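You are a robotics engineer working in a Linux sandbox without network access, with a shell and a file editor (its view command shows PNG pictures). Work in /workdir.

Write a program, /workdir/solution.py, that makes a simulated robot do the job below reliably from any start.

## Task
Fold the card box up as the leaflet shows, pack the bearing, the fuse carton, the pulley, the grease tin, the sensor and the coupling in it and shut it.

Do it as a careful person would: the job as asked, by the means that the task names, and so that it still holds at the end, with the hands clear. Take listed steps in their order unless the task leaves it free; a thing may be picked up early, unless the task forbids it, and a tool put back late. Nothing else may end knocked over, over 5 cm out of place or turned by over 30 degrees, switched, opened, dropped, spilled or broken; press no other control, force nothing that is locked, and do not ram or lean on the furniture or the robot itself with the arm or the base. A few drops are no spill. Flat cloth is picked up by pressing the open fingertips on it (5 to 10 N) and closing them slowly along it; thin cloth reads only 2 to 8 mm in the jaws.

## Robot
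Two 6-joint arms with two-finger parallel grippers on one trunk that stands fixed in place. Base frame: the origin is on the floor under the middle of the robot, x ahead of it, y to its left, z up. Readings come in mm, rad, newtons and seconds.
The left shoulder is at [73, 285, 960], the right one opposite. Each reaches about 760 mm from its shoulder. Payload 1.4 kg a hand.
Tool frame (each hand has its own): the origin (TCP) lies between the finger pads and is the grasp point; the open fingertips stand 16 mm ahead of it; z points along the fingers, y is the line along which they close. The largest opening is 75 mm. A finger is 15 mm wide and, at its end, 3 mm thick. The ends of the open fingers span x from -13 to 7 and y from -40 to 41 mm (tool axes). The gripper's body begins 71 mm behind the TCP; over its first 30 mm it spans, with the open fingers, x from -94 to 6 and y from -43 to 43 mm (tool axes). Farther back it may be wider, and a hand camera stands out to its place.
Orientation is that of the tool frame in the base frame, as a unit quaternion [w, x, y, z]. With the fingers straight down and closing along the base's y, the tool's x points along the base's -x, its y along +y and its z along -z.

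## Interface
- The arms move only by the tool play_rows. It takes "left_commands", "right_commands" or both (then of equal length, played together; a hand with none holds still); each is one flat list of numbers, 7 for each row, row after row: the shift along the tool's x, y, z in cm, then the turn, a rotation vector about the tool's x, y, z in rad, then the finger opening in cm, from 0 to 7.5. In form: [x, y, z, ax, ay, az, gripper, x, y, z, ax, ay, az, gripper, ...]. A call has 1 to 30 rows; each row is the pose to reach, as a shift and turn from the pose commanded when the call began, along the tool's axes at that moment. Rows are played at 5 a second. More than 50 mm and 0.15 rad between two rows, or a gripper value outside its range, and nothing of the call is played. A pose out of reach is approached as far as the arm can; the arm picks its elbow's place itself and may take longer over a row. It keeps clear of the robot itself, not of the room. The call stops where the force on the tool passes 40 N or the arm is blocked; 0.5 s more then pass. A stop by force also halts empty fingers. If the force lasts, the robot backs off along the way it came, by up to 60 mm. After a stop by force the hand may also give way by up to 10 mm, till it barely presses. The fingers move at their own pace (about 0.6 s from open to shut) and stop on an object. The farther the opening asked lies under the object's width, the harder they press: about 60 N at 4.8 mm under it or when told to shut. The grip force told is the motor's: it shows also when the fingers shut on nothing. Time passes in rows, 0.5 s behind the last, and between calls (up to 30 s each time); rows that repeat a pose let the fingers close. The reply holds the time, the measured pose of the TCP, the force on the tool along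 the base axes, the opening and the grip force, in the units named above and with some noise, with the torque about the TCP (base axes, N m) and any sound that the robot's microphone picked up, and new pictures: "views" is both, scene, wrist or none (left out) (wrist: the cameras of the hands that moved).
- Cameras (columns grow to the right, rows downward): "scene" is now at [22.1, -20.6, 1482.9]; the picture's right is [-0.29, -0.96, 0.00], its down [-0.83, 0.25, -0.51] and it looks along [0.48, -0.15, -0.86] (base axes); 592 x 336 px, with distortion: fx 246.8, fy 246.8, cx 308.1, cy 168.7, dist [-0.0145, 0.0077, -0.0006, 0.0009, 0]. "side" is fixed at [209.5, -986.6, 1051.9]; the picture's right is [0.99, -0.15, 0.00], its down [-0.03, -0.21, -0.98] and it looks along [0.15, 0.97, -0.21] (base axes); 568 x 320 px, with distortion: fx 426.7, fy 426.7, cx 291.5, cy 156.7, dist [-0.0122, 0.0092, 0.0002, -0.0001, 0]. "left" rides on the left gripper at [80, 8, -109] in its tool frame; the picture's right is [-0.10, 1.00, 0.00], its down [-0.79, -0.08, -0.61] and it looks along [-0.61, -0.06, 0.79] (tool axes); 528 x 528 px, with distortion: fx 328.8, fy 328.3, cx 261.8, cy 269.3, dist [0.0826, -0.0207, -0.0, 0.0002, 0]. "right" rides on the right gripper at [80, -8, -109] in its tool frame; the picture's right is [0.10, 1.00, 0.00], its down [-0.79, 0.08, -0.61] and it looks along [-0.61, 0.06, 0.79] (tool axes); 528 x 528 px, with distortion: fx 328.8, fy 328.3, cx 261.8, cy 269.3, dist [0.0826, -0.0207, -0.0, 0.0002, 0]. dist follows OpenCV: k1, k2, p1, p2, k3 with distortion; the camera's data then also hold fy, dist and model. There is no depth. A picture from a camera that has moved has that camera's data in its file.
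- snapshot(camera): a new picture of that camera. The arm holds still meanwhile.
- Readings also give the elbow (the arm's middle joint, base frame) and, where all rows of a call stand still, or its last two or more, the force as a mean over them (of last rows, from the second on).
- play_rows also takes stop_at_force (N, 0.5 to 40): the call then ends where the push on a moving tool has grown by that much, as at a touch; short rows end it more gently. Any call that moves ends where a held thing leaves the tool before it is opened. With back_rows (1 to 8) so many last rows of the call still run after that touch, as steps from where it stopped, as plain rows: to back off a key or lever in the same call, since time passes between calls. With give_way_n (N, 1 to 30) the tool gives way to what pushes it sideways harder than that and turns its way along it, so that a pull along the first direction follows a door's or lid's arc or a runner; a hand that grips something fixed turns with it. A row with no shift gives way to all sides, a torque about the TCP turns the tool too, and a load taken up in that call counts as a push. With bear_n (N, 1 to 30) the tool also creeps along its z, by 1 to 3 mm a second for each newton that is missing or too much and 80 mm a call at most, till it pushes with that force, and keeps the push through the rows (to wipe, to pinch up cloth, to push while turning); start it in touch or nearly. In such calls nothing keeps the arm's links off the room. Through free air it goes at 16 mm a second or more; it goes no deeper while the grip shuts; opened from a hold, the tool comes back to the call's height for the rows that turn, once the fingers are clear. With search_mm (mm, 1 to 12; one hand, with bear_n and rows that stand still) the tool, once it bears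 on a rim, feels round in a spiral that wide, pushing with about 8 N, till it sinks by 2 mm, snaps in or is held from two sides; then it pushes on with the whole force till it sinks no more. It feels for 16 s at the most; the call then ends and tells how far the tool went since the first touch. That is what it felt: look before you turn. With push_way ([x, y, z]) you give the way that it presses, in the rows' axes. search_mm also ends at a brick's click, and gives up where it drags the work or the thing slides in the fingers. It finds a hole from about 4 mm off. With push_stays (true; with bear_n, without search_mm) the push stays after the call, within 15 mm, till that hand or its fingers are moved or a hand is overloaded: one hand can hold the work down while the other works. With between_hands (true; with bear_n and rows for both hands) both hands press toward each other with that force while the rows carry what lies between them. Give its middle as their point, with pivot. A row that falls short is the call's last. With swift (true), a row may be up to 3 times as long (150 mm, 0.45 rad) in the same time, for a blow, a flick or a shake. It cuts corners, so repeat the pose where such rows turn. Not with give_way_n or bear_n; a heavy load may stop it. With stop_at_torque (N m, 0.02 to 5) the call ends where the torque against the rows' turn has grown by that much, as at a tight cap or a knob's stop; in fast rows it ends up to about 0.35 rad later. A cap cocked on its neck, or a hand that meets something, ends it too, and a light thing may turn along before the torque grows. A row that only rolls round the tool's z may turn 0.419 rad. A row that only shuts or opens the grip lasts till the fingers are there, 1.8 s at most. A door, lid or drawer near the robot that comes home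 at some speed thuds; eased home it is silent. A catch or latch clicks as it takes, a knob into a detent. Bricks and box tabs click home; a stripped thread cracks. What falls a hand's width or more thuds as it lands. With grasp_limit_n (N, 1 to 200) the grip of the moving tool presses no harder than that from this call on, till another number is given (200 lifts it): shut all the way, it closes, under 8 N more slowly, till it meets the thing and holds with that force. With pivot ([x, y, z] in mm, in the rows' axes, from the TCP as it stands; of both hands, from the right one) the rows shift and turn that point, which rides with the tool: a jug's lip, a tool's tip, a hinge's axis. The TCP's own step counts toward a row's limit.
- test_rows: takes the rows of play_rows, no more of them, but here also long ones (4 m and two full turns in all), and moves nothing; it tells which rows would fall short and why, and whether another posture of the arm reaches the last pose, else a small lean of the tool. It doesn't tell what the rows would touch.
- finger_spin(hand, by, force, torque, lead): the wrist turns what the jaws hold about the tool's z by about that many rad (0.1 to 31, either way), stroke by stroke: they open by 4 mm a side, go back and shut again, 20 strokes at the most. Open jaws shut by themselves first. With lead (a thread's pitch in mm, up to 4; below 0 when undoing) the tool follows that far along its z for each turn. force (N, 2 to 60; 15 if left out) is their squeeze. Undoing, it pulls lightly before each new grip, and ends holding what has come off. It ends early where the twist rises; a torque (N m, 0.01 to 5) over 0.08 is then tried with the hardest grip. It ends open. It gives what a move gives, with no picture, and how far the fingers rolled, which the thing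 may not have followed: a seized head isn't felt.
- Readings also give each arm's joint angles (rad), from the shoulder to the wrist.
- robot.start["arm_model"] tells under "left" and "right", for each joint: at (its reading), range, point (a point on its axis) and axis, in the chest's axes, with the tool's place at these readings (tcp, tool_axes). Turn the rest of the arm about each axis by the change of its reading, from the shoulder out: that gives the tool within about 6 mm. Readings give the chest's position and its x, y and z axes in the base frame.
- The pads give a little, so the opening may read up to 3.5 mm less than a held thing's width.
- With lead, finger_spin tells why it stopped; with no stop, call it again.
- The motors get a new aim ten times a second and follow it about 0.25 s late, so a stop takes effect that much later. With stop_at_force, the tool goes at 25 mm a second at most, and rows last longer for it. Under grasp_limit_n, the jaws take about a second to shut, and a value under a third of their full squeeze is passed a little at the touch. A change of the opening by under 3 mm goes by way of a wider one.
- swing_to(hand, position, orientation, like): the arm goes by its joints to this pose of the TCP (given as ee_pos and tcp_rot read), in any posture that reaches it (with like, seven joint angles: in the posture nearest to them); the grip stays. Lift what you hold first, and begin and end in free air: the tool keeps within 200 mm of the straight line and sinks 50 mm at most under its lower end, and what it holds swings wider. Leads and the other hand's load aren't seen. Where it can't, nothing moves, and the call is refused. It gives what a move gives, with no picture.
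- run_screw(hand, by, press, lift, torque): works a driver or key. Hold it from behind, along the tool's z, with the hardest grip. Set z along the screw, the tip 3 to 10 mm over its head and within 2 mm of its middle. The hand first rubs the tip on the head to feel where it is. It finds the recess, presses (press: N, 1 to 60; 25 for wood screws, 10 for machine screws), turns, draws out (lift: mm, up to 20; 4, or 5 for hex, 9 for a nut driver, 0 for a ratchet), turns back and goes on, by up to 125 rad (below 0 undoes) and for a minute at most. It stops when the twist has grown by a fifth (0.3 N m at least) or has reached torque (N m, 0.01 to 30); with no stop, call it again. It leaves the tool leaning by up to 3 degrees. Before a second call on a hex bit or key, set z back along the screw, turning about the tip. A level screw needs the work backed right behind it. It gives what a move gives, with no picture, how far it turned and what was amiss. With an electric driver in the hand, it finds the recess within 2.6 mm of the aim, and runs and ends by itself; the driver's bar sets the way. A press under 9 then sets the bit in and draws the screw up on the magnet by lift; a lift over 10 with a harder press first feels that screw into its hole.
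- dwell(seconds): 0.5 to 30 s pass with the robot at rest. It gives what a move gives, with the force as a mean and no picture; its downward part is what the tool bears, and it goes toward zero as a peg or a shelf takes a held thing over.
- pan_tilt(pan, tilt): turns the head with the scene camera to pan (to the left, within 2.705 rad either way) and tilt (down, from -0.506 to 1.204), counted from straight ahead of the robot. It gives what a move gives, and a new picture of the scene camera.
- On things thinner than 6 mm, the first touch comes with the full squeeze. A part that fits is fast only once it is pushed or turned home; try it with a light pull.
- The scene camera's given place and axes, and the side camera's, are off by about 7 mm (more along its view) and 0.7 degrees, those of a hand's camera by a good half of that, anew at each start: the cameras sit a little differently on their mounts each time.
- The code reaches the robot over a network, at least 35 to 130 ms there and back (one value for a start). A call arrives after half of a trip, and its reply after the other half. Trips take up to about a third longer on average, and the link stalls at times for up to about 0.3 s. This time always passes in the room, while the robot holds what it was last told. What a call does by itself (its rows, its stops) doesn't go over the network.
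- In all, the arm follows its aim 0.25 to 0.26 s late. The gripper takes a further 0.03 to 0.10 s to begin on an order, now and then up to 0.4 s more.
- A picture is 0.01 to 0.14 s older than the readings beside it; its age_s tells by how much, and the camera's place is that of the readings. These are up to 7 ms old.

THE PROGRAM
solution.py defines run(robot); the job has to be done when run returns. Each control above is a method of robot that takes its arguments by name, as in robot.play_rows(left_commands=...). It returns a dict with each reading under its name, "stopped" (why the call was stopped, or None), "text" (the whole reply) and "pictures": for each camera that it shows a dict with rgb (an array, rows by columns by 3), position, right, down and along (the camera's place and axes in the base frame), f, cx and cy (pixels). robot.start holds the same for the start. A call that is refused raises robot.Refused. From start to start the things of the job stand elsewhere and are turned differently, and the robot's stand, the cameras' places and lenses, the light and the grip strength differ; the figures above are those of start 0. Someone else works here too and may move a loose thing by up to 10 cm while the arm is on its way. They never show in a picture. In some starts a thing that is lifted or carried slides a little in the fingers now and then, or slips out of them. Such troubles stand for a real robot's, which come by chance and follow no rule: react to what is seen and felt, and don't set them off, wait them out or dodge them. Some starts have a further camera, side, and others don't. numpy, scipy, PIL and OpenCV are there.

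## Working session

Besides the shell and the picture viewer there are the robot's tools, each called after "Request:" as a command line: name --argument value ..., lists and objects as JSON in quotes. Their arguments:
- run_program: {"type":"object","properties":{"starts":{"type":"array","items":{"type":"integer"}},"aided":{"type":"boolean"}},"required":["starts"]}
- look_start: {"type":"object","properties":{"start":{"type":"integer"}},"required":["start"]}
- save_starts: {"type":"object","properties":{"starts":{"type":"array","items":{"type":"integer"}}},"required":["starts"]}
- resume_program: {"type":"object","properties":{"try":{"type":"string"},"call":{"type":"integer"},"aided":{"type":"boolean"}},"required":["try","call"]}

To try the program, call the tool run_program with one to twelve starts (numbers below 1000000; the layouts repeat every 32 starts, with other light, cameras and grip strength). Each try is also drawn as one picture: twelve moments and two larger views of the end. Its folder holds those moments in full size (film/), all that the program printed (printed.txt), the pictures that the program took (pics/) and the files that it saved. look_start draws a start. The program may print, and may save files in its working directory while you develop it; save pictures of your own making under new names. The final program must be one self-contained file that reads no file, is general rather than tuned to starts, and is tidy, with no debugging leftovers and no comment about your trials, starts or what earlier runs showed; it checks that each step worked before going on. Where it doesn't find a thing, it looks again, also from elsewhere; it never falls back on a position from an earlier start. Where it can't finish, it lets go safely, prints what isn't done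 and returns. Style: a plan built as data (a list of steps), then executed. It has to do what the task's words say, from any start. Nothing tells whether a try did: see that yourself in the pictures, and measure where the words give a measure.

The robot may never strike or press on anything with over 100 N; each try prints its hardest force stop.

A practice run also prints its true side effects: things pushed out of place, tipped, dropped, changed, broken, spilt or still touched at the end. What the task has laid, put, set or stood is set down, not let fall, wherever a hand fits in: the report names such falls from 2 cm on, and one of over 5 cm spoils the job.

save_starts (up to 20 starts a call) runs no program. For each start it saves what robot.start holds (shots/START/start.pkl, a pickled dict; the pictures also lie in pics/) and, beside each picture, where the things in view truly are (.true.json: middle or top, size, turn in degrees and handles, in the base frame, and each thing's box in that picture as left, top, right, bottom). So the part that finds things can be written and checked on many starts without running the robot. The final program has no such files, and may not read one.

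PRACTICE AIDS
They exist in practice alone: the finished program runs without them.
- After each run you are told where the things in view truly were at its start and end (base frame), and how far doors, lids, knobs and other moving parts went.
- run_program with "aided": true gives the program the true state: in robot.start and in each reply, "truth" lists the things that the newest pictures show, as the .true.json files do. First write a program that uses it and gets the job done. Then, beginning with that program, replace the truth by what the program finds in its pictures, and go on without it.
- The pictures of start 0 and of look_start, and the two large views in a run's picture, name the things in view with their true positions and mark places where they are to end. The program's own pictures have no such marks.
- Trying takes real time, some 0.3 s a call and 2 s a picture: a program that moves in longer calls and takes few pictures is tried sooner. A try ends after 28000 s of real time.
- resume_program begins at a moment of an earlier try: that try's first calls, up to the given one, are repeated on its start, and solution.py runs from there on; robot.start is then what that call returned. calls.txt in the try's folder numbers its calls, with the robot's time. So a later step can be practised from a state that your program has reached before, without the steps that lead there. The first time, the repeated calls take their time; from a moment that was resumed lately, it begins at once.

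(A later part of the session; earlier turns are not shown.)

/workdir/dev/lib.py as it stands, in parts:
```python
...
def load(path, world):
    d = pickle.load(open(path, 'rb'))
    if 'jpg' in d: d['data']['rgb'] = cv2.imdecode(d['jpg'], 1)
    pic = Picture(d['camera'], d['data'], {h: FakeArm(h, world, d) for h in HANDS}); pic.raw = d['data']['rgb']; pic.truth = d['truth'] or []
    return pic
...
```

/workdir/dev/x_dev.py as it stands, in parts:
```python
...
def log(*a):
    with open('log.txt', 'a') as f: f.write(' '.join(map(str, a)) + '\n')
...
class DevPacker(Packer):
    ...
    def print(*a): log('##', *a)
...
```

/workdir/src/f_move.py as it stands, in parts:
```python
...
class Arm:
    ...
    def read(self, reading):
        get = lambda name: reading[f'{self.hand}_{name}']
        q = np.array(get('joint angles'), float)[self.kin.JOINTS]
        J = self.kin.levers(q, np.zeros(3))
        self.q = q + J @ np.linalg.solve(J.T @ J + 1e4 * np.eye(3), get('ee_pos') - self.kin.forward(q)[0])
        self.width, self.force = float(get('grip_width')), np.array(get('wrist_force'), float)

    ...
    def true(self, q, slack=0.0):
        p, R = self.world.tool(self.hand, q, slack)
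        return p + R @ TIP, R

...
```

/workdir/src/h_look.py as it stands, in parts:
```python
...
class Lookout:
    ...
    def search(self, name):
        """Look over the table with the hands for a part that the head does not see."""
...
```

```bash
cd /workdir; for r in 077_start35 077_start81 075_start58 077_start51 077_start38; do echo $r; awk '/== roll the front/{p=1} p&&/== raise the back/{exit} p' runs/$r/log.txt | grep " roll at\|rock\|!!" | sed 's/ear_b[rl]:[0-9()]* //g; s/ hold \[[^]]*\]//; s/ box .*//; s/; the commanded.*//' | cut -c1-170 | tail -n +5 | head -9; done
```

```text
077_start35
  397 roll at [12 -75 53] err [0 -4 -3] felt [1 1 -1] w 53.6 top:73 inner:5 front:83 ear_fr:91 side_l:82 ear_fl:97
  398 roll at [15 -62 39] err [3 -2 -8] felt [2 -1 -1] w 44.7 top:91 inner:7 front:87 ear_fr:92 side_l:89 ear_fl:95
  399 roll at [22 -62 28] err [10 -3 -10] felt [-1 1 -6] w 42.0 top:92 inner:28 ear_fr:89 front:87 side_l:90 side_r:90
   !! 400 ['stopped in row 2 (right hand): the held thing left the tool
  401 roll at [21 -60 20] err [9 0 -10] felt [0 0 -3] w 36.5 ear_fr:90 inner:39 front:88 top:97 side_l:90 side_r:90
  402 roll at [21 -63 18] err [9 1 -5] felt [-1 1 -3] w 26.7 ear_fr:90 inner:54 front:88 top:97 side_l:90 side_r:90
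  403 roll at [22 -64 16] err [10 2 -2] felt [-1 1 2] w 25.8 ear_fr:92 inner:68 front:91 top:91 side_l:90 side_r:90
  404 rock -8 at [19 -70 17] err [7 -4 -2] felt [-1 2 -1] w 10.7 ear_fr:90 inner:111 front:90 top:69 side_l:90 ear_fl:90
  405 rock -14 at [21 -70 19] err [9 -4 0] felt [-1 2 -1] w 13.0 ear_fr:90 inner:103 front:91 top:77 side_l:90 back:2 ear_fl:90
077_start81
  344 roll at [13 -70 47] err [1 -2 -3] felt [0 2 -3] w 54.0 top:84 inner:5 front:87 side_l:88 ear_fr:101 ear_fl:93
  345 roll at [16 -64 40] err [4 -4 -7] felt [0 2 -5] w 44.3 top:95 inner:7 front:85 side_l:90 ear_fr:96 ear_fl:89 side_r:91
  346 roll at [19 -62 34] err [7 -3 -3] felt [-2 3 -10] w 42.1 top:93 inner:21 front:86 ear_fr:95 side_l:90 side_r:92 ear_fl:89
   !! 347 ['stopped in row 2 (right hand): the held thing left the tool
  348 roll at [20 -62 25] err [8 -1 -5] felt [0 1 -5] w 35.9 inner:37 top:97 front:88 ear_fr:90 side_l:90 ear_fl:90 side_r:90
  349 roll at [19 -65 22] err [7 -1 -2] felt [-1 1 -2] w 27.5 inner:51 front:88 top:98 ear_fr:90 side_l:90 ear_fl:90 side_r:90
  350 roll at [18 -67 19] err [6 -1 0] felt [0 2 3] w 25.7 inner:68 front:91 top:91 ear_fr:92 side_l:90 ear_fl:92 side_r:90
  351 rock -8 at [20 -72 20] err [8 -6 1] felt [-1 2 -2] w 10.8 inner:110 front:90 top:70 ear_fr:90 side_l:90 ear_fl:90 side_r:90
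  352 rock -14 at [20 -71 22] err [8 -5 4] felt [-1 2 -1] w 12.7 inner:104 front:91 top:76 ear_fr:90 side_l:90 ear_fl:90 side_r:90
075_start58
  304 roll at [13 -69 50] err [1 0 -2] felt [1 1 -2] w 54.0 top:85 inner:5 front:81 ear_fr:89 side_l:86 ear_fl:96
  305 roll at [15 -64 41] err [3 -5 -6] felt [0 2 -5] w 44.5 top:95 inner:7 front:82 ear_fr:90 side_l:90 ear_fl:95
  306 roll at [16 -63 35] err [4 -4 -2] felt [-1 2 -8] w 40.3 top:88 inner:27 front:84 ear_fr:92 side_l:92 ear_fl:96
   !! 307 ['stopped in row 2 (right hand): the held thing left the tool
  308 roll at [20 -62 25] err [8 -1 -5] felt [0 1 -5] w 36.5 inner:36 top:96 front:88 ear_fr:90 side_l:90 ear_fl:90
  309 roll at [19 -64 24] err [7 0 0] felt [-1 1 -2] w 30.8 inner:46 front:88 top:97 ear_fr:90 side_l:90 ear_fl:90
   !! 310 ['stopped in row 3 (right hand): the held thing left the tool
  311 roll at [18 -65 21] err [6 1 3] felt [0 1 2] w 25.3 inner:66 front:90 top:92 ear_fr:90 side_l:90 ear_fl:90
  312 rock -8 at [17 -70 22] err [5 -4 4] felt [0 1 0] w 11.0 inner:110 front:91 top:68 ear_fr:91 side_l:90 ear_fl:91
077_start51
  397 roll at [-12 -81 50] err [0 -10 -5] felt [-1 2 -2] w 53.8 top:64 front:91 inner:13 side_r:84 ear_fl:103 ear_fr:100
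  398 roll at [-15 -60 39] err [-3 -1 -8] felt [-2 -1 -1] w 44.2 top:86 inner:14 front:91 ear_fl:96 side_r:89 ear_fr:93
  399 roll at [-14 -60 27] err [-2 -1 -11] felt [-2 -1 -2] w 42.2 top:98 inner:23 front:90 ear_fl:92 side_r:90 ear_fr:91
  400 roll at [-14 -66 18] err [-2 -5 -12] felt [-1 1 -2] w 27.5 front:90 inner:52 top:98 ear_fl:90 side_r:90 ear_fr:90
  401 roll at [-14 -66 16] err [-2 -1 -8] felt [-1 1 0] w 26.6 inner:56 front:90 top:98 ear_fl:90 side_r:90 ear_fr:90
  402 roll at [-14 -65 18] err [-2 1 0] felt [0 2 3] w 26.2 inner:66 front:91 top:92 ear_fl:92 side_r:90 ear_fr:92 back:2
  403 rock -8 at [-14 -71 15] err [-2 -5 -3] felt [-1 2 0] w 11.2 inner:110 front:90 top:70 ear_fl:90 side_r:90 ear_fr:90
  404 rock -14 at [-16 -71 17] err [-4 -5 -1] felt [0 3 0] w 13.8 inner:102 front:91 top:78 ear_fl:90 side_r:90 ear_fr:90
   !! 405 ['heard: click, click']
077_start38
  369 roll at [-12 -70 46] err [0 -1 -6] felt [-1 0 0] w 54.2 top:76 inner:4 front:90 ear_fl:90 side_r:86 ear_fr:102
  370 roll at [-13 -64 38] err [-1 -4 -9] felt [-1 1 -3] w 44.3 top:92 inner:6 front:90 ear_fl:90 side_r:90 ear_fr:99
  371 roll at [-13 -61 31] err [-1 -2 -6] felt [-1 1 -4] w 41.4 top:98 inner:13 front:90 ear_fl:90 side_r:91 ear_fr:93
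  372 roll at [-13 -62 28] err [-1 -2 -2] felt [0 2 -7] w 35.8 top:98 inner:24 front:90 ear_fl:90 side_r:91 ear_fr:92
   !! 373 ['stopped in row 2 (left hand): the held thing left the tool
  374 roll at [-14 -65 24] err [-2 -1 0] felt [0 2 -5] w 27.8 top:98 inner:44 front:90 ear_fl:90 side_r:90 ear_fr:90
  375 roll at [-13 -68 20] err [-1 -2 1] felt [0 2 -1] w 25.9 inner:58 front:90 top:98 ear_fl:90 side_r:90 ear_fr:90
  376 rock -8 at [-15 -72 21] err [-3 -6 3] felt [1 2 -4] w 10.9 inner:110 front:90 top:70 ear_fl:90 side_r:90 ear_fr:90
  377 rock -14 at [-18 -69 29] err [-6 -3 10] felt [1 2 -6] w 11.8 inner:107 front:91 top:74 ear_fl:90 side_r:90 ear_fr:90 back:4
```

```bash
cd /workdir; awk '/  468 roll at/{p=1} p' runs/077_start46/log.txt | grep -v "settle\|glance" | sed 's/side_[rl]:\(8[5-9]\|9[0-3]\) //g; s/ear_b[rl]:[0-9()]* //g; s/; the commanded.*//' | cut -c1-200 | head -90; grep -n "pry\|== lift\|SURVEY" runs/077_start46/log.txt | head -40 | cut -c1-200
```

```text
  468 roll at [26 -66 19] err [14 -7 -19] felt [2 -2 0] w 41.7 hold [-3 2 -2] ear_fr:89 inner:99 front:85 top:43 box [437 39 741 -81 0]
  469 roll at [26 -63 14] err [14 -2 -16] felt [1 -2 0] w 36.1 hold [-3 2 -2] ear_fr:89 inner:103 front:86 top:42 box [437 39 741 -81 0]
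  470 roll at [24 -66 11] err [12 -2 -13] felt [1 -1 2] w 28.0 hold [-3 2 -2] ear_fr:90 inner:110 front:88 top:45 box [437 39 741 -81 0]
   lag left [-19 25 -54] 62 0.14 [3 91 36 -26 111 -32] [0 0 0] 3
   lag right [25 19 13] 34 0.12 [-5 0 -34 -80 -20 0] [-4 -1 1] 3
   !! 471 ['stopped in row 3 (right hand): the held thing left the tool
  472 roll at [22 -68 9] err [10 -2 -10] felt [0 1 3] w 24.4 hold [-3 3 -2] ear_fr:90 front:90 inner:114 top:50 box [438 40 741 -81 0]
  473 rock -8 at [22 -72 8] err [10 -6 -10] felt [0 1 0] w 10.9 hold [-4 4 -2] front:91 ear_fr:90 inner:122 top:57 ear_fl:90 box [439 40 742 -81 0]
  474 rock -14 at [21 -67 21] err [9 -1 3] felt [-1 1 0] w 9.8 hold [-4 7 3] front:91 ear_fr:90 inner:122 top:58 back:6 ear_fl:90 box [442 41 749 -80 6]
  475 rock -20 at [21 -65 33] err [9 1 14] felt [-2 2 -3] w 10.4 hold [-4 8 7] front:91 ear_fr:90 inner:121 top:59 back:10 ear_fl:90 box [443 41 755 -80 10]
  476 rock -26 at [21 -62 41] err [9 4 23] felt [-3 2 -5] w 12.0 hold [-4 9 10] front:91 ear_fr:90 inner:119 top:61 back:14 ear_fl:90 box [445 42 760 -80 14]
  477 rock 0 at [20 -66 8] err [8 0 -11] felt [0 0 -1] w 8.4 hold [-5 8 -2] front:90 ear_fr:90 inner:120 top:59 ear_fl:90 box [443 42 741 -80 0]
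  478 rock -14 at [22 -64 20] err [10 2 2] felt [-1 1 0] w 9.5 hold [-5 10 3] front:91 inner:118 ear_fr:90 top:61 back:6 ear_fl:90 box [445 42 749 -80 5]
  479 rock -22 at [21 -61 35] err [9 5 16] felt [-3 2 -3] w 10.1 hold [-5 11 8] front:91 inner:118 ear_fr:90 top:62 back:12 ear_fl:90 box [447 42 756 -80 11]
  480 rock -28 at [21 -58 44] err [9 8 25] felt [-4 2 -5] w 11.5 hold [-5 13 11] front:91 inner:117 ear_fr:90 top:63 back:15 ear_fl:90 box [448 43 761 -80 15]
   lag left [-18 22 -55] 62 0.13 [8 86 48 -46 104 -37] [1 0 0] 10
   lag right [-2 11 68] 68 0.49 [80 -521 655 -674 177 128] [-5 -2 1] 10
   !! 481 ['stopped in row 2 (left hand): the force on the tool passed its limit at 40 N (the readings are from after the stop)
## roll the front wall over the ears: stopped in row 2 (left hand): the force on the tool passed its limit at 40 N (the readings are from after the stop)
SURVEY 492 t 1263 cpu 254 [456 32 -72] [ 1.6  6.7 -0.1] side_r:85(85) side_l:90(91) ear_fr:82(84) ear_fl:82(88) front:47(52) top:3(25) inner:83(71) lying 6 packed 0
== roll the front wall over the ears
> 492 left p [-91 0 86] z [0 0 -100] x [0 -100 0]
  497 pinched at [-91 -2 34] err [1 -2 3] felt [1 0 -1] w 2.2 ear_fl:88 inner:71 front:52 top:25 ear_fr:84 box [453 24 741 -73 0]
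  498 slid at [-143 54 38] err [-3 1 6] felt [0 0 -2] w 2.2 ear_fl:89 inner:71 front:52 top:25 ear_fr:84 box [456 87 743 -95 1]
  station [456 32 -72]4.3 [441 62 -80]4.3 [456 92 -95]3.1 [456 137 -102]inf [441 47 -72]4.3 [471 62 -80]4.4 6 25.5s
## roll the front wall over the ears: the box had to be slid to a better place
SURVEY 507 t 1324 cpu 285 [458 93 -96] [ 2.3  6.3 -0.5] side_r:85(85) side_l:91(92) ear_fr:83(84) ear_fl:82(89) front:56(52) top:-6(25) inner:98(71) lying 6 packed 0
== roll the front wall over the ears
  station [458 93 -96]3.0 [458 93 -96]3.0 [443 63 -81]3.4 [458 123 -103]3.1 [443 168 -111]inf [428 108 -96]3.0 6 21.2s
> 507 left p [-12 -93 102] z [62 42 -67] x [-79 33 -52] hold [36 22 5] [-56 -10 -82] [70 -59 -41] -18
  520 roll at [-15 -91 48] err [-3 2 -4] felt [1 1 -1] w 70.0 hold [2 -4 -3] inner:71 top:25 front:52 ear_fl:89 ear_fr:84 box [456 87 741 -95 0]
  521 roll at [-15 -72 47] err [-3 -1 -5] felt [2 2 -2] w 70.0 hold [3 -4 -3] inner:71 top:25 front:54 ear_fl:89 ear_fr:84 box [456 87 741 -95 0]
  522 roll at [-16 -64 52] err [-4 -2 -6] felt [2 5 -3] w 70.0 hold [2 -5 -3] inner:71 top:25 front:65 ear_fl:89 side_r:84 ear_fr:86 box [456 87 741 -95 0]
  523 roll at [-15 -53 55] err [-3 -2 -5] felt [2 5 -2] w 70.3 hold [2 -5 -3] inner:71 top:25 front:84 side_r:84 ear_fl:90 box [456 87 741 -95 0]
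  524 roll at [-20 -64 37] err [-8 -4 -10] felt [3 4 -9] w 42.0 hold [2 -5 -3] inner:86 top:33 ear_fl:89 front:83 box [456 87 741 -95 0]
  525 roll at [-26 -64 24] err [-14 -5 -14] felt [3 3 -9] w 42.3 hold [2 -5 -3] ear_fl:90 inner:95 front:85 top:42 box [456 87 741 -95 0]
   lag left [-5 1 -1] 6 0.04 [-8 4 -5 27 -23 13] [1 -1 0] 2
   lag right [-46 -53 -84] 110 0.3 [12 122 58 90 156 -44] [-2 -2 1] 2
   !! 526 ['stopped in row 2 (left hand): the held thing left the tool
  527 roll at [-26 -67 18] err [-14 -6 -12] felt [3 3 -10] w 36.4 hold [1 -6 -3] ear_fl:90 inner:108 front:87 top:41 box [455 87 741 -95 0]
  528 roll at [-26 -66 18] err [-14 -2 -5] felt [4 3 -9] w 28.0 hold [1 -6 -3] ear_fl:90 inner:109 front:88 top:44 box [455 87 741 -95 0]
   lag left [26 -13 9] 30 0.11 [-2 1 -38 -61 -41 -1] [0 0 0] 3
   lag right [-46 -55 -85] 111 0.31 [10 126 52 104 156 -46] [0 0 0] 3
   !! 529 ['stopped in row 3 (left hand): the held thing left the tool
  530 roll at [-22 -73 19] err [-10 -7 0] felt [4 3 -6] w 24.1 hold [0 -5 -3] ear_fl:90 inner:114 front:90 top:53 box [454 88 741 -95 0]
  531 rock -8 at [-22 -76 19] err [-10 -10 1] felt [3 2 -8] w 12.9 hold [1 -4 -4] ear_fl:90 inner:121 front:91 top:58 box [455 87 741 -95 0]
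  532 rock -14 at [-22 -75 26] err [-10 -9 8] felt [3 2 -7] w 13.4 hold [1 -3 -1] ear_fl:90 inner:120 front:91 top:60 back:3 box [455 87 745 -95 3]
  533 rock -20 at [-22 -74 34] err [-10 -8 15] felt [4 2 -8] w 15.1 hold [1 -3 2] ear_fl:90 inner:119 front:91 top:61 back:6 box [456 87 749 -95 6]
  534 rock -26 at [-22 -71 43] err [-10 -5 24] felt [4 2 -9] w 16.0 hold [1 -2 5] ear_fl:90 inner:118 front:91 top:61 back:10 box [457 87 754 -95 9]
  535 rock 0 at [-20 -73 20] err [-8 -7 1] felt [4 3 -10] w 9.0 hold [2 -1 -3] ear_fl:90 inner:120 front:90 top:59 box [457 85 741 -95 0]
  536 rock -14 at [-21 -72 25] err [-9 -6 7] felt [3 2 -7] w 13.2 hold [2 0 -1] ear_fl:90 inner:119 front:91 top:61 back:3 box [458 86 745 -95 3]
  537 rock -22 at [-21 -70 36] err [-9 -4 18] felt [4 2 -9] w 14.8 hold [2 1 3] ear_fl:90 inner:117 front:91 top:63 back:7 box [459 85 751 -95 7]
  538 rock -28 at [-21 -68 44] err [-9 -2 25] felt [4 2 -10] w 16.5 hold [2 1 6] ear_fl:90 inner:116 front:91 top:64 back:10 box [460 85 755 -95 10]
SURVEY 549 t 1418 cpu 311 [458 92 -95] [0.4 7.5 0.3] side_r:84(85) side_l:91(91) ear_fr:84(84) ear_fl:84(88) front:49(52) top:51(25) inner:47(71) lying 6 packed 0
== roll the front wall over the ears
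  station [458 92 -95]3.8 [443 62 -80]4.3 [458 92 -95]3.8 [458 122 -102]4.8 [443 167 -110]inf [428 107 -95]3.8 6 16.9s
> 549 left p [-12 -96 99] z [62 42 -67] x [-79 33 -52] hold [18 22 5] [-56 -9 -82] [69 -60 -41] -18
  560 roll at [-12 -95 47] err [0 1 -3] felt [0 0 -1] w 70.0 hold [8 0 -3] inner:71 top:25 front:52 ear_fl:88 ear_fr:84 box [458 84 741 -95 0]
  561 roll at [-13 -73 47] err [-1 1 -2] felt [0 0 -2] w 70.0 hold [8 0 -3] inner:71 top:25 front:52 ear_fl:88 ear_fr:84 box [458 84 741 -95 0]
  562 roll at [-12 -65 53] err [0 -3 -4] felt [0 2 -1] w 70.0 hold [8 -1 -3] inner:71 top:25 front:67 ear_fl:89 side_r:84 ear_fr:86 box [458 84 741 -95 0]
  563 roll at [-12 -54 56] err [0 -3 -3] felt [0 2 -1] w 70.3 hold [8 -2 -3] inner:71 top:25 front:85 ear_fl:89 side_r:84 box [458 84 741 -95 0]
  564 roll at [-18 -64 37] err [-6 -5 -10] felt [0 1 -5] w 44.8 hold [8 -1 -3] inner:84 top:32 ear_fl:89 front:82 side_r:84 box [458 84 741 -95 0]
  565 roll at [-21 -64 24] err [-9 -5 -14] felt [-1 -1 -2] w 44.8 hold [8 -1 -4] ear_fl:89 inner:94 front:85 top:40 box [458 84 741 -95 0]
  566 roll at [-23 -64 17] err [-11 -3 -12] felt [0 0 -2] w 35.8 hold [8 -1 -3] ear_fl:89 inner:100 front:86 top:45 box [458 84 741 -95 0]
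  567 roll at [-22 -66 14] err [-10 -2 -9] felt [0 1 -1] w 28.6 hold [8 -2 -4] ear_fl:90 inner:109 front:88 top:45 box [457 84 741 -95 0]
   lag left [24 -9 6] 26 0.09 [-8 3 -32 -54 -29 -5] [2 -1 0] 3
   lag right [-52 -43 -88] 111 0.29 [25 136 45 89 122 -22] [1 0 0] 3
   !! 568 ['stopped in row 3 (left hand): the held thing left the tool
  569 roll at [-20 -69 11] err [-8 -3 -8] felt [1 2 1] w 26.9 hold [6 -1 -3] ear_fl:90 inner:112 front:90 top:50 box [458 85 741 -94 0]
  570 rock -8 at [-20 -74 12] err [-8 -8 -7] felt [1 2 -2] w 11.8 hold [6 0 -4] ear_fl:90 front:91 inner:122 top:57 box [460 85 742 -94 0]
  571 rock -14 at [-23 -69 22] err [-11 -3 4] felt [2 2 -4] w 11.8 hold [5 1 0] ear_fl:90 front:91 inner:121 top:58 back:4 box [462 86 747 -95 4]
  572 rock -20 at [-23 -68 31] err [-11 -2 13] felt [3 2 -6] w 12.9 hold [5 2 4] ear_fl:90 front:91 inner:119 top:60 back:8 box [463 86 752 -95 8]
  573 rock -26 at [-23 -66 39] err [-11 0 21] felt [4 2 -7] w 14.8 hold [5 3 7] ear_fl:90 front:91 inner:118 top:62 back:12 box [464 86 757 -95 12]
  574 rock 0 at [-22 -69 11] err [-10 -3 -7] felt [2 1 -4] w 8.7 hold [5 2 -3] ear_fl:90 front:90 inner:120 top:59 box [462 86 741 -95 0]
  575 rock -14 at [-23 -68 22] err [-11 -2 4] felt [2 2 -3] w 11.5 hold [5 3 1] ear_fl:90 front:91 inner:118 top:62 back:5 box [463 86 748 -96 5]
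  576 rock -22 at [-23 -66 34] err [-11 0 16] felt [3 2 -5] w 13.2 hold [5 3 4] ear_fl:90 front:91 inner:116 top:64 back:10 box [464 86 754 -96 10]
  577 rock -28 at [-23 -64 42] err [-11 2 23] felt [4 2 -7] w 15.1 hold [5 5 7] ear_fl:90 front:91 inner:115 top:65 back:13 box [465 86 758 -96 13]
   lag left [-3 -6 43] 43 0.49 [48 -528 646 -679 82 127] [2 0 0] 11
   lag right [-45 -44 -89] 109 0.27 [16 142 32 80 119 -32] [-1 0 1] 11
   !! 578 ['stopped in row 2 (right hand): the force on the tool passed its limit at 40 N (the readings are from after the stop)
## roll the front wall over the ears: stopped in row 2 (right hand): the force on the tool passed its limit at 40 N (the readings are from after the stop)
SURVEY 589 t 1504 cpu 333 [465 100 -98] [ 2.2  7.5 -0.3] side_r:85(85) side_l:90(91) ear_fr:84(84) ear_fl:84(88) front:51(52) top:15(25) inner:82(71) lying 6 packed 0
== roll the front wall over the ears
  station [465 100 -98]4.4 [465 100 -98]4.4 [435 85 -83]4.4 [435 145 -106]4.5 [435 115 -98]inf [465 130 -106]inf [435 40 -76]4.2 7 32.3s
> 589 left p [-12 -95 100] z [62 42 -67] x [-79 33 -52] hold [18 22 5] [-56 -13 -82] [73 -55 -41] -17
  599 roll at [-12 -95 46] err [0 0 -4] felt [-1 -2 2] w 70.0 hold [5 -6 -4] inner:71 top:25 front:52 ear_fl:88 ear_fr:84 box [463 92 741 -98 0]
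  600 roll at [-12 -73 46] err [0 0 -4] felt [-1 -2 2] w 70.0 hold [5 -5 -4] inner:71 top:25 front:53 ear_fl:88 ear_fr:84 box [463 92 741 -98 0]
  601 roll at [-12 -65 51] err [0 -3 -6] felt [0 1 1] w 70.0 hold [4 -6 -3] inner:71 top:25 front:66 ear_fl:88 side_r:84 ear_fr:86 box [463 92 741 -98 0]
  602 roll at [-12 -56 54] err [0 -5 -6] felt [0 2 1] w 70.3 hold [5 -7 -3] inner:71 top:25 front:81 ear_fl:89 side_r:84 box [463 92 741 -98 0]
  603 roll at [-17 -67 34] err [-5 -7 -12] felt [0 1 -3] w 44.2 hold [5 -6 -4] top:34 inner:88 ear_fl:89 front:84 box [463 92 741 -98 0]
2:SURVEY 46 t 78 cpu 17 [404 59 -73] [0.7 7.  0.4]  lying 6 packed 0
3:== lift the right side
12:  59 pry 0.06 lean 7 at [43 5 17] err [-71 5 4] felt [0 0 2] w 47.9 hold [2 0 -2]  box [403 53 741 -73 0]
15:  63 pry 0.06 lean 11 at [42 6 21] err [-72 6 7] felt [0 0 2] w 47.9 hold [1 -1 -2]  box [402 55 741 -73 0]
18:  67 pry 0.04 lean 9 at [41 6 20] err [-73 6 6] felt [0 0 2] w 47.9 hold [2 -1 -1]  box [402 56 741 -73 0]
21:  71 pry 0.04 lean 13 at [40 5 24] err [-74 5 8] felt [0 0 1] w 47.9 hold [2 -1 -2]  box [402 57 741 -73 0]
23:SURVEY 83 t 159 cpu 24 [403 64 -73] [0.7 7.2 0.3]  lying 6 packed 0
24:== lift the right side
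33:  91 pry 0.89 lean 7 at [106 -1 20] err [-8 -1 6] felt [-10 0 1] w 49.0 hold [-2 -2 -2] side_r:30 box [402 58 741 -73 0]
35:  95 pry 0.38 lean 7 at [65 2 32] err [-47 2 15] felt [-4 2 -4] w 48.2 hold [-2 -1 -2] side_r:97 box [402 57 741 -73 0]
36:SURVEY 106 t 221 cpu 29 [404 63 -72] [1.  7.6 0.5] side_r:46(47) front:-4(0) lid:-3 lying 6 packed 0
46:SURVEY 129 t 278 cpu 36 [404 62 -73] [1.1 7.2 0.5] side_r:83(85) ear_fr:-6(-7) ear_br:-7(-7) lying 6 packed 0
47:== lift the left side
56:  137 pry 0.00 lean 7 at [-34 19 24] err [80 19 11] felt [0 0 0] w 47.9 hold [-6 -5 -1] side_r:85 ear_fr:-7 ear_br:-7 box [402 56 741 -73 0]
59:  141 pry 0.00 lean 11 at [-33 19 30] err [80 19 15] felt [0 0 1] w 47.9 hold [-7 -6 -2] side_r:85 ear_fr:-7 ear_br:-7 box [402 56 741 -73 0]
62:  145 pry 0.01 lean 9 at [-34 19 27] err [80 19 13] felt [0 0 2] w 47.9 hold [-8 -5 -1] side_r:85 ear_fr:-7 ear_br:-7 box [401 58 741 -73 0]
65:  149 pry 0.00 lean 13 at [-34 20 32] err [80 20 16] felt [0 0 0] w 47.9 hold [-7 -6 -1] side_r:85 ear_fr:-7 ear_br:-7 box [401 58 741 -73 0]
67:SURVEY 161 t 361 cpu 48 [403 65 -73] [0.8 6.4 0.4] side_r:84(85) ear_fr:-8(-7) ear_br:-7(-7) lying 6 packed 0
68:== lift the left side
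77:  172 pry 0.48 lean 7 at [-77 21 18] err [37 1 4] felt [5 1 2] w 47.9 hold [-4 -4 -1] side_r:85 side_l:9 ear_fr:-7 ear_br:-7 box [402 58 741 -73 0]
78:SURVEY 183 t 419 cpu 61 [403 65 -73] [ 1.1  7.  -0.1] side_r:84(85) side_l:9(9) ear_fr:-8(-7) ear_br:-7(-7) lying 6 packed 0
79:== lift the left side
88:  192 pry 0.62 lean 7 at [-82 0 33] err [30 0 16] felt [6 0 -5] w 48.4 hold [-6 -5 -1] side_l:77 side_r:85 ear_fr:-7 ear_br:-7 box [402 58 741 -73 0]
89:SURVEY 204 t 489 cpu 81 [403 65 -73] [-0.3  6.7 -0.2] side_r:84(85) side_l:48(49) ear_fr:-8(-7) ear_br:-7(-7) lying 6 packed 0
99:SURVEY 229 t 549 cpu 87 [404 65 -73] [ 0.9  6.9 -0.2] side_r:85(85) side_l:90(91) ear_fr:-8(-7) ear_fl:-30(-30) ear_br:-9(-7) ear_bl:-29(-30) lying 6 packed 0
108:SURVEY 242 t 582 cpu 92 [392 94 -88] [ 1.2  6.9 -0.4] side_r:84(84) side_l:90(91) ear_fr:-6(-7) ear_fl:-30(-30) ear_br:-6(-7) ear_bl:-29(-30) lying 6 packed 0
118:SURVEY 263 t 643 cpu 96 [393 92 -87] [0.2 7.7 0.6] side_r:81(82) side_l:89(91) ear_fr:-7(-7) ear_fl:-30(-30) ear_br:87(87) ear_bl:-30(-30) inner:3 lying 6 packed 0
128:SURVEY 284 t 703 cpu 101 [392 92 -89] [1.4 7.4 0.3] side_r:81(82) side_l:90(91) ear_fr:83(83) ear_fl:-31(-30) ear_br:89(87) ear_bl:-29 lying 6 packed 0
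138:SURVEY 306 t 773 cpu 116 [392 91 -89] [-0.2  6.8 -0.4] side_r:82(82) side_l:85(86) ear_fr:84(83) ear_fl:78(78) ear_br:87(87) ear_bl:-28(-29) lying 6 packed 0
148:SURVEY 329 t 836 cpu 122 [392 91 -87] [ 2.1  7.1 -0.3] side_r:82(82) side_l:87(88) ear_fr:81(83) ear_fl:77(78) ear_br:89(87) ear_bl:87(88) inner:3 lying 6 packed 0
157:SURVEY 342 t 867 cpu 126 [436 58 -80] [ 0.6  6.6 -0.1] side_r:84(82) side_l:92(92) ear_fr:84(83) ear_fl:79(78) ear_br:89(87) ear_bl:85(88) inner:3(0) lying 6 packed 0
166:SURVEY 359 t 909 cpu 130 [433 48 -81] [-0.2  6.9  0.4] side_r:81(82) side_l:90(90) ear_fr:84(82) ear_fl:86(84) ear_br:86(87) ear_bl:85(88) front:17(18) lying 6 packed 0
184:SURVEY 392 t 1008 cpu 165 [435 48 -81] [1.8 7.1 0.4] side_r:80(81) side_l:84(85) ear_fr:81(83) ear_fl:79(81) ear_br:87(87) ear_bl:89(88) front:42(42) top:37(55) inner:23(2) lying 6 packed 0
206:SURVEY 419 t 1087 cpu 194 [437 45 -81] [0.3 5.8 0.3] side_r:84(84) side_l:91(92) ear_fr:82(83) ear_fl:82(88) ear_br:87(87) ear_bl:87(87) front:48(48) top:18(18) inner:67(66) lying 6 packed 0
224:SURVEY 450 t 1171 cpu 226 [439 45 -81] [1.7 5.9 0.4] side_r:85(85) side_l:90(92) ear_fr:83(83) ear_fl:82(88) ear_br:90(87) ear_bl:86(87) front:46(48) top:24(16) inner:64(70) lying 6 packed 0
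257:SURVEY 492 t 1263 cpu 254 [456 32 -72] [ 1.6  6.7 -0.1] side_r:85(85) side_l:90(91) ear_fr:82(84) ear_fl:82(88) ear_br:88(86) ear_bl:88(87) front:47(52) top:3(25) inner:83(71) lying 6 packed 0
266:SURVEY 507 t 1324 cpu 285 [458 93 -96] [ 2.3  6.3 -0.5] side_r:85(85) side_l:91(92) ear_fr:83(84) ear_fl:82(89) ear_br:84(86) ear_bl:88 front:56(52) top:-6(25) inner:98(71) lying 6 packed 0
298:SURVEY 549 t 1418 cpu 311 [458 92 -95] [0.4 7.5 0.3] side_r:84(85) side_l:91(91) ear_fr:84(84) ear_fl:84(88) ear_br:89(86) ear_bl:87(87) front:49(52) top:51(25) inner:47(71) lying 6 packed 0
331:SURVEY 589 t 1504 cpu 333 [465 100 -98] [ 2.2  7.5 -0.3] side_r:85(85) side_l:90(91) ear_fr:84(84) ear_fl:84(88) ear_br:89(86) ear_bl:87(86) front:51(52) top:15(25) inner:82(71) lying 6 packed 0
357:SURVEY 626 t 1600 cpu 371 [472 108 -101] [1.  8.1 0.2] side_r:85(85) side_l:89(90) ear_fr:80(84) ear_fl:84(88) ear_br:88(86) ear_bl:88(86) front:48(52) top:51(25) inner:48(72) lying 6 packed 0
```

```bash
cd /workdir; cat > /tmp/st.py <<'E'
import glob,re
for d in sorted(glob.glob('runs/07[57]_*')):
    try: L=open(d+'/log.txt').read().split('\n')
    except: continue
    out=[]; cur=None
    g=lambda s,k:(re.search(k+r':(-?\d+(\(-?\d+\))?)',s) or [0,'?'])[1]
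    for i,l in enumerate(L):
        if l.startswith('== raise the right'): cur='side_r'
        elif l.startswith('== raise the left'): cur='side_l'
        elif l.startswith('=='): cur=None
        if cur and ' reached ' in l:
            s=next(m for m in L[i:] if m.startswith('SURVEY'))
            out.append(f"{cur[-1]} est {re.search(r'reached (\S+)',l)[1]} true {g(l,cur)} ear {g(l,'ear_f'+cur[-1])} -> {g(s,cur)} ear {g(s,'ear_f'+cur[-1])}")
    print(d[5:],' | '.join(out))
E
python3 /tmp/st.py 2>&1 || python3 --version
```

```text
075_start32 r est 140.8 true 139 ear -10 -> 81(82) ear ? | l est 147.8 true 148 ear -35 -> 87(88) ear -16(-16)
075_start36 r est 145.4 true 147 ear -29 -> 90(87) ear -13(-14) | l est 154.5 true 157 ear -65 -> 91(92) ear -31(-32)
075_start37 r est 142.3 true 145 ear -24 -> 85(86) ear -10(-10) | l est 154.8 true 158 ear -68 -> 91(92) ear -33(-34)
075_start39 r est 145.8 true 147 ear -28 -> 77(87) ear -12(-13) | l est 155.0 true 158 ear -69 -> 92(93) ear -35(-36)
075_start41 r est 146.3 true 147 ear -30 -> 86(87) ear -14(-14) | l est 143.8 true 144 ear -22 -> 84(85) ear -8(-8)
075_start43 r est 151.3 true 57 ear ? -> 54(55) ear ? | r est 148.3 true 57 ear ? -> 57(57) ear ? | r est 149.6 true 152 ear -48 -> 89(90) ear -23(-23) | l est 143.4 true 148 ear -32 -> 86(87) ear -15(-14)
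075_start45 r est 150.7 true 153 ear -54 -> 90(91) ear -27(-27) | l est 143.4 true 146 ear -28 -> 86(87) ear -13(-12)
075_start49 r est 143.8 true 146 ear -27 -> 86(86) ear -11(-12) | l est 147.0 true 148 ear -33 -> 86(88) ear -16(-15)
075_start50 
075_start52 r est 145.7 true 148 ear -33 -> 87(88) ear 3(-15) | l est 144.9 true 148 ear -31 -> 86(87) ear -14(-14)
075_start53 r est 141.9 true 146 ear -27 -> 85(86) ear -11(-12) | l est 148.1 true 147 ear -28 -> 86(87) ear -13(-13)
075_start58 r est 145.6 true 147 ear -28 -> 86(87) ear -13(-13) | l est 144.8 true 147 ear -28 -> 85(87) ear -13(-13)
077_start33 r est 142.6 true 142 ear -16 -> 84(84) ear -3(-3) | l est 154.5 true 158 ear -69 -> 92(94) ear -37(-38)
077_start34 r est 140.4 true 142 ear -17 -> 84(84) ear -4(-4) | l est 151.9 true 153 ear -53 -> 89(90) ear -27(-26)
077_start35 r est 153.4 true 59 ear ? -> 51(52) ear ? | r est 146.8 true 144 ear -22 -> 85(85) ear -9(-9) | l est 144.3 true 145 ear -25 -> 85(86) ear -10(-10)
077_start38 r est 144.4 true 143 ear -19 -> 84(85) ear -8(-7) | l est 151.0 true 154 ear -54 -> 89(90) ear -27(-26)
077_start40 
077_start42 
077_start46 r est 142.5 true 143 ear -20 -> 83(85) ear -6(-7) | l est 152.3 true 155 ear -59 -> 90(91) ear -30(-30)
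077_start51 r est 146.3 true 145 ear -25 -> 84(86) ear -10(-11) | l est 144.8 true 142 ear -17 -> 82(84) ear -4(-5)
077_start55 r est 150.9 true 152 ear -50 -> 92(90) ear -21(-22) | l est 146.9 true 148 ear -33 -> 86(88) ear -15(-15)
077_start81 r est 142.2 true 144 ear -22 -> 85(85) ear -9(-9) | l est 147.5 true 147 ear -30 -> 86(87) ear -14(-14)
077_start82 r est 138.6 true 139 ear -9 -> 81(82) ear ? | l est 151.1 true 154 ear -56 -> 90(91) ear -29(-30)
077_start85 r est 144.2 true 146 ear -26 -> 86(86) ear -12(-11) | l est 148.0 true 146 ear -26 -> 85(86) ear -11(-11)
```

```bash
cd /workdir; grep -n "def outline" -A22 src/d_see.py; grep -n "EDGE_POINT" src/*.py; python3 - <<'E'
import json,glob
f=glob.glob('/workdir/shots/*/*scene*.true.json')+glob.glob('/workdir/shots/*/pics/*scene*.true.json')
d=json.load(open(f[0])); d=d if isinstance(d,list) else d.get('things',d)
for t in d:
    if 'sensor' in str(t) or 'tray' in str(t): print(t)
E
```

```text
332:    def outline(self, pic, angles):
333-        """The area of card that a picture shows inside the box's silhouette, less the area of anything else there."""
334-        (R, eye), mask = self.view(pic), np.zeros(pic.card.shape, np.uint8)
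335-        for points in panel_corners(angles):
336-            cv2.fillPoly(mask, [np.int32(16 * pic.pixels((points - eye) @ R))], 1, shift=4)
337-        return ((2 * pic.card - 1) * (1 - pic.hidden) * mask).sum() * dot(eye, eye) / pic.K[0, 0] ** 2
338-
339-    def match_lid(self, pictures):
340-        """Set the back wall and the lid by the box's silhouette, where that speaks clearly against the angles assumed."""
341-        angles = self.angles()
342-        others = [dict(back=back, lid=lid) for back in range(20, 91, 10) for lid in range(0, back + 1, 10)]
343-        score = lambda other: sum(self.outline(pic, {**angles, **other}) for pic in pictures) / (1.1 if other else 1)
344-        self.assume(**max([{}, *others], key=score))
345-
346-    def ground(self, pic, xs, ys, height):
347-        """The pixels at which a level grid of points shows."""
348-        R, t = self.camera(pic)
349-        return pic.pixels((vec(xs[:, None], ys, TABLE + height) - t) @ R)
350-
351-    def locate(self, pic, yaws):
352-        """Find the box anywhere on the table by its silhouette. Tells how much of it matches."""
353-        xs, ys, eye = np.arange(-150, 1050, 5.), np.arange(-650, 950, 5.), self.camera(pic)[1] - TABLE * EZ
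354-        seen = sample(np.float32((2 * pic.card - 1) * (1 - pic.hidden)), self.ground(pic, xs, ys, 0))
src/d_see.py:50:EDGE_PANEL, EDGE_CREASE, EDGE_POINT, EDGE_ALONG = _edge_points()
src/d_see.py:81:    p, along, up = apply(R[panel], EDGE_POINT[some]) + t[panel], apply(R[panel], EDGE_ALONG[some]), R[panel, :, 2]
src/g_cell.py:241:        points = (apply(R[EDGE_PANEL], EDGE_POINT) + t[EDGE_PANEL])[~EDGE_CREASE][::5]
{'name': 'sensor', 'centre': [575.0, -240.0, 753.0], 'size': [52.0, 28.0, 18.0], 'yaw': 180.0, 'tilt': 0, 'foot_top_z': [744.0, 762.0], 'box': [393, 134, 400, 149]}
{'name': 'spares tray', 'centre': [539.0, -157.0, 746.0], 'size': [210.0, 270.0, 12.0], 'yaw': 177.0, 'tilt': 0, 'foot_top_z': [740.0, 752.0], 'box': [329, 119, 415, 183]}
```

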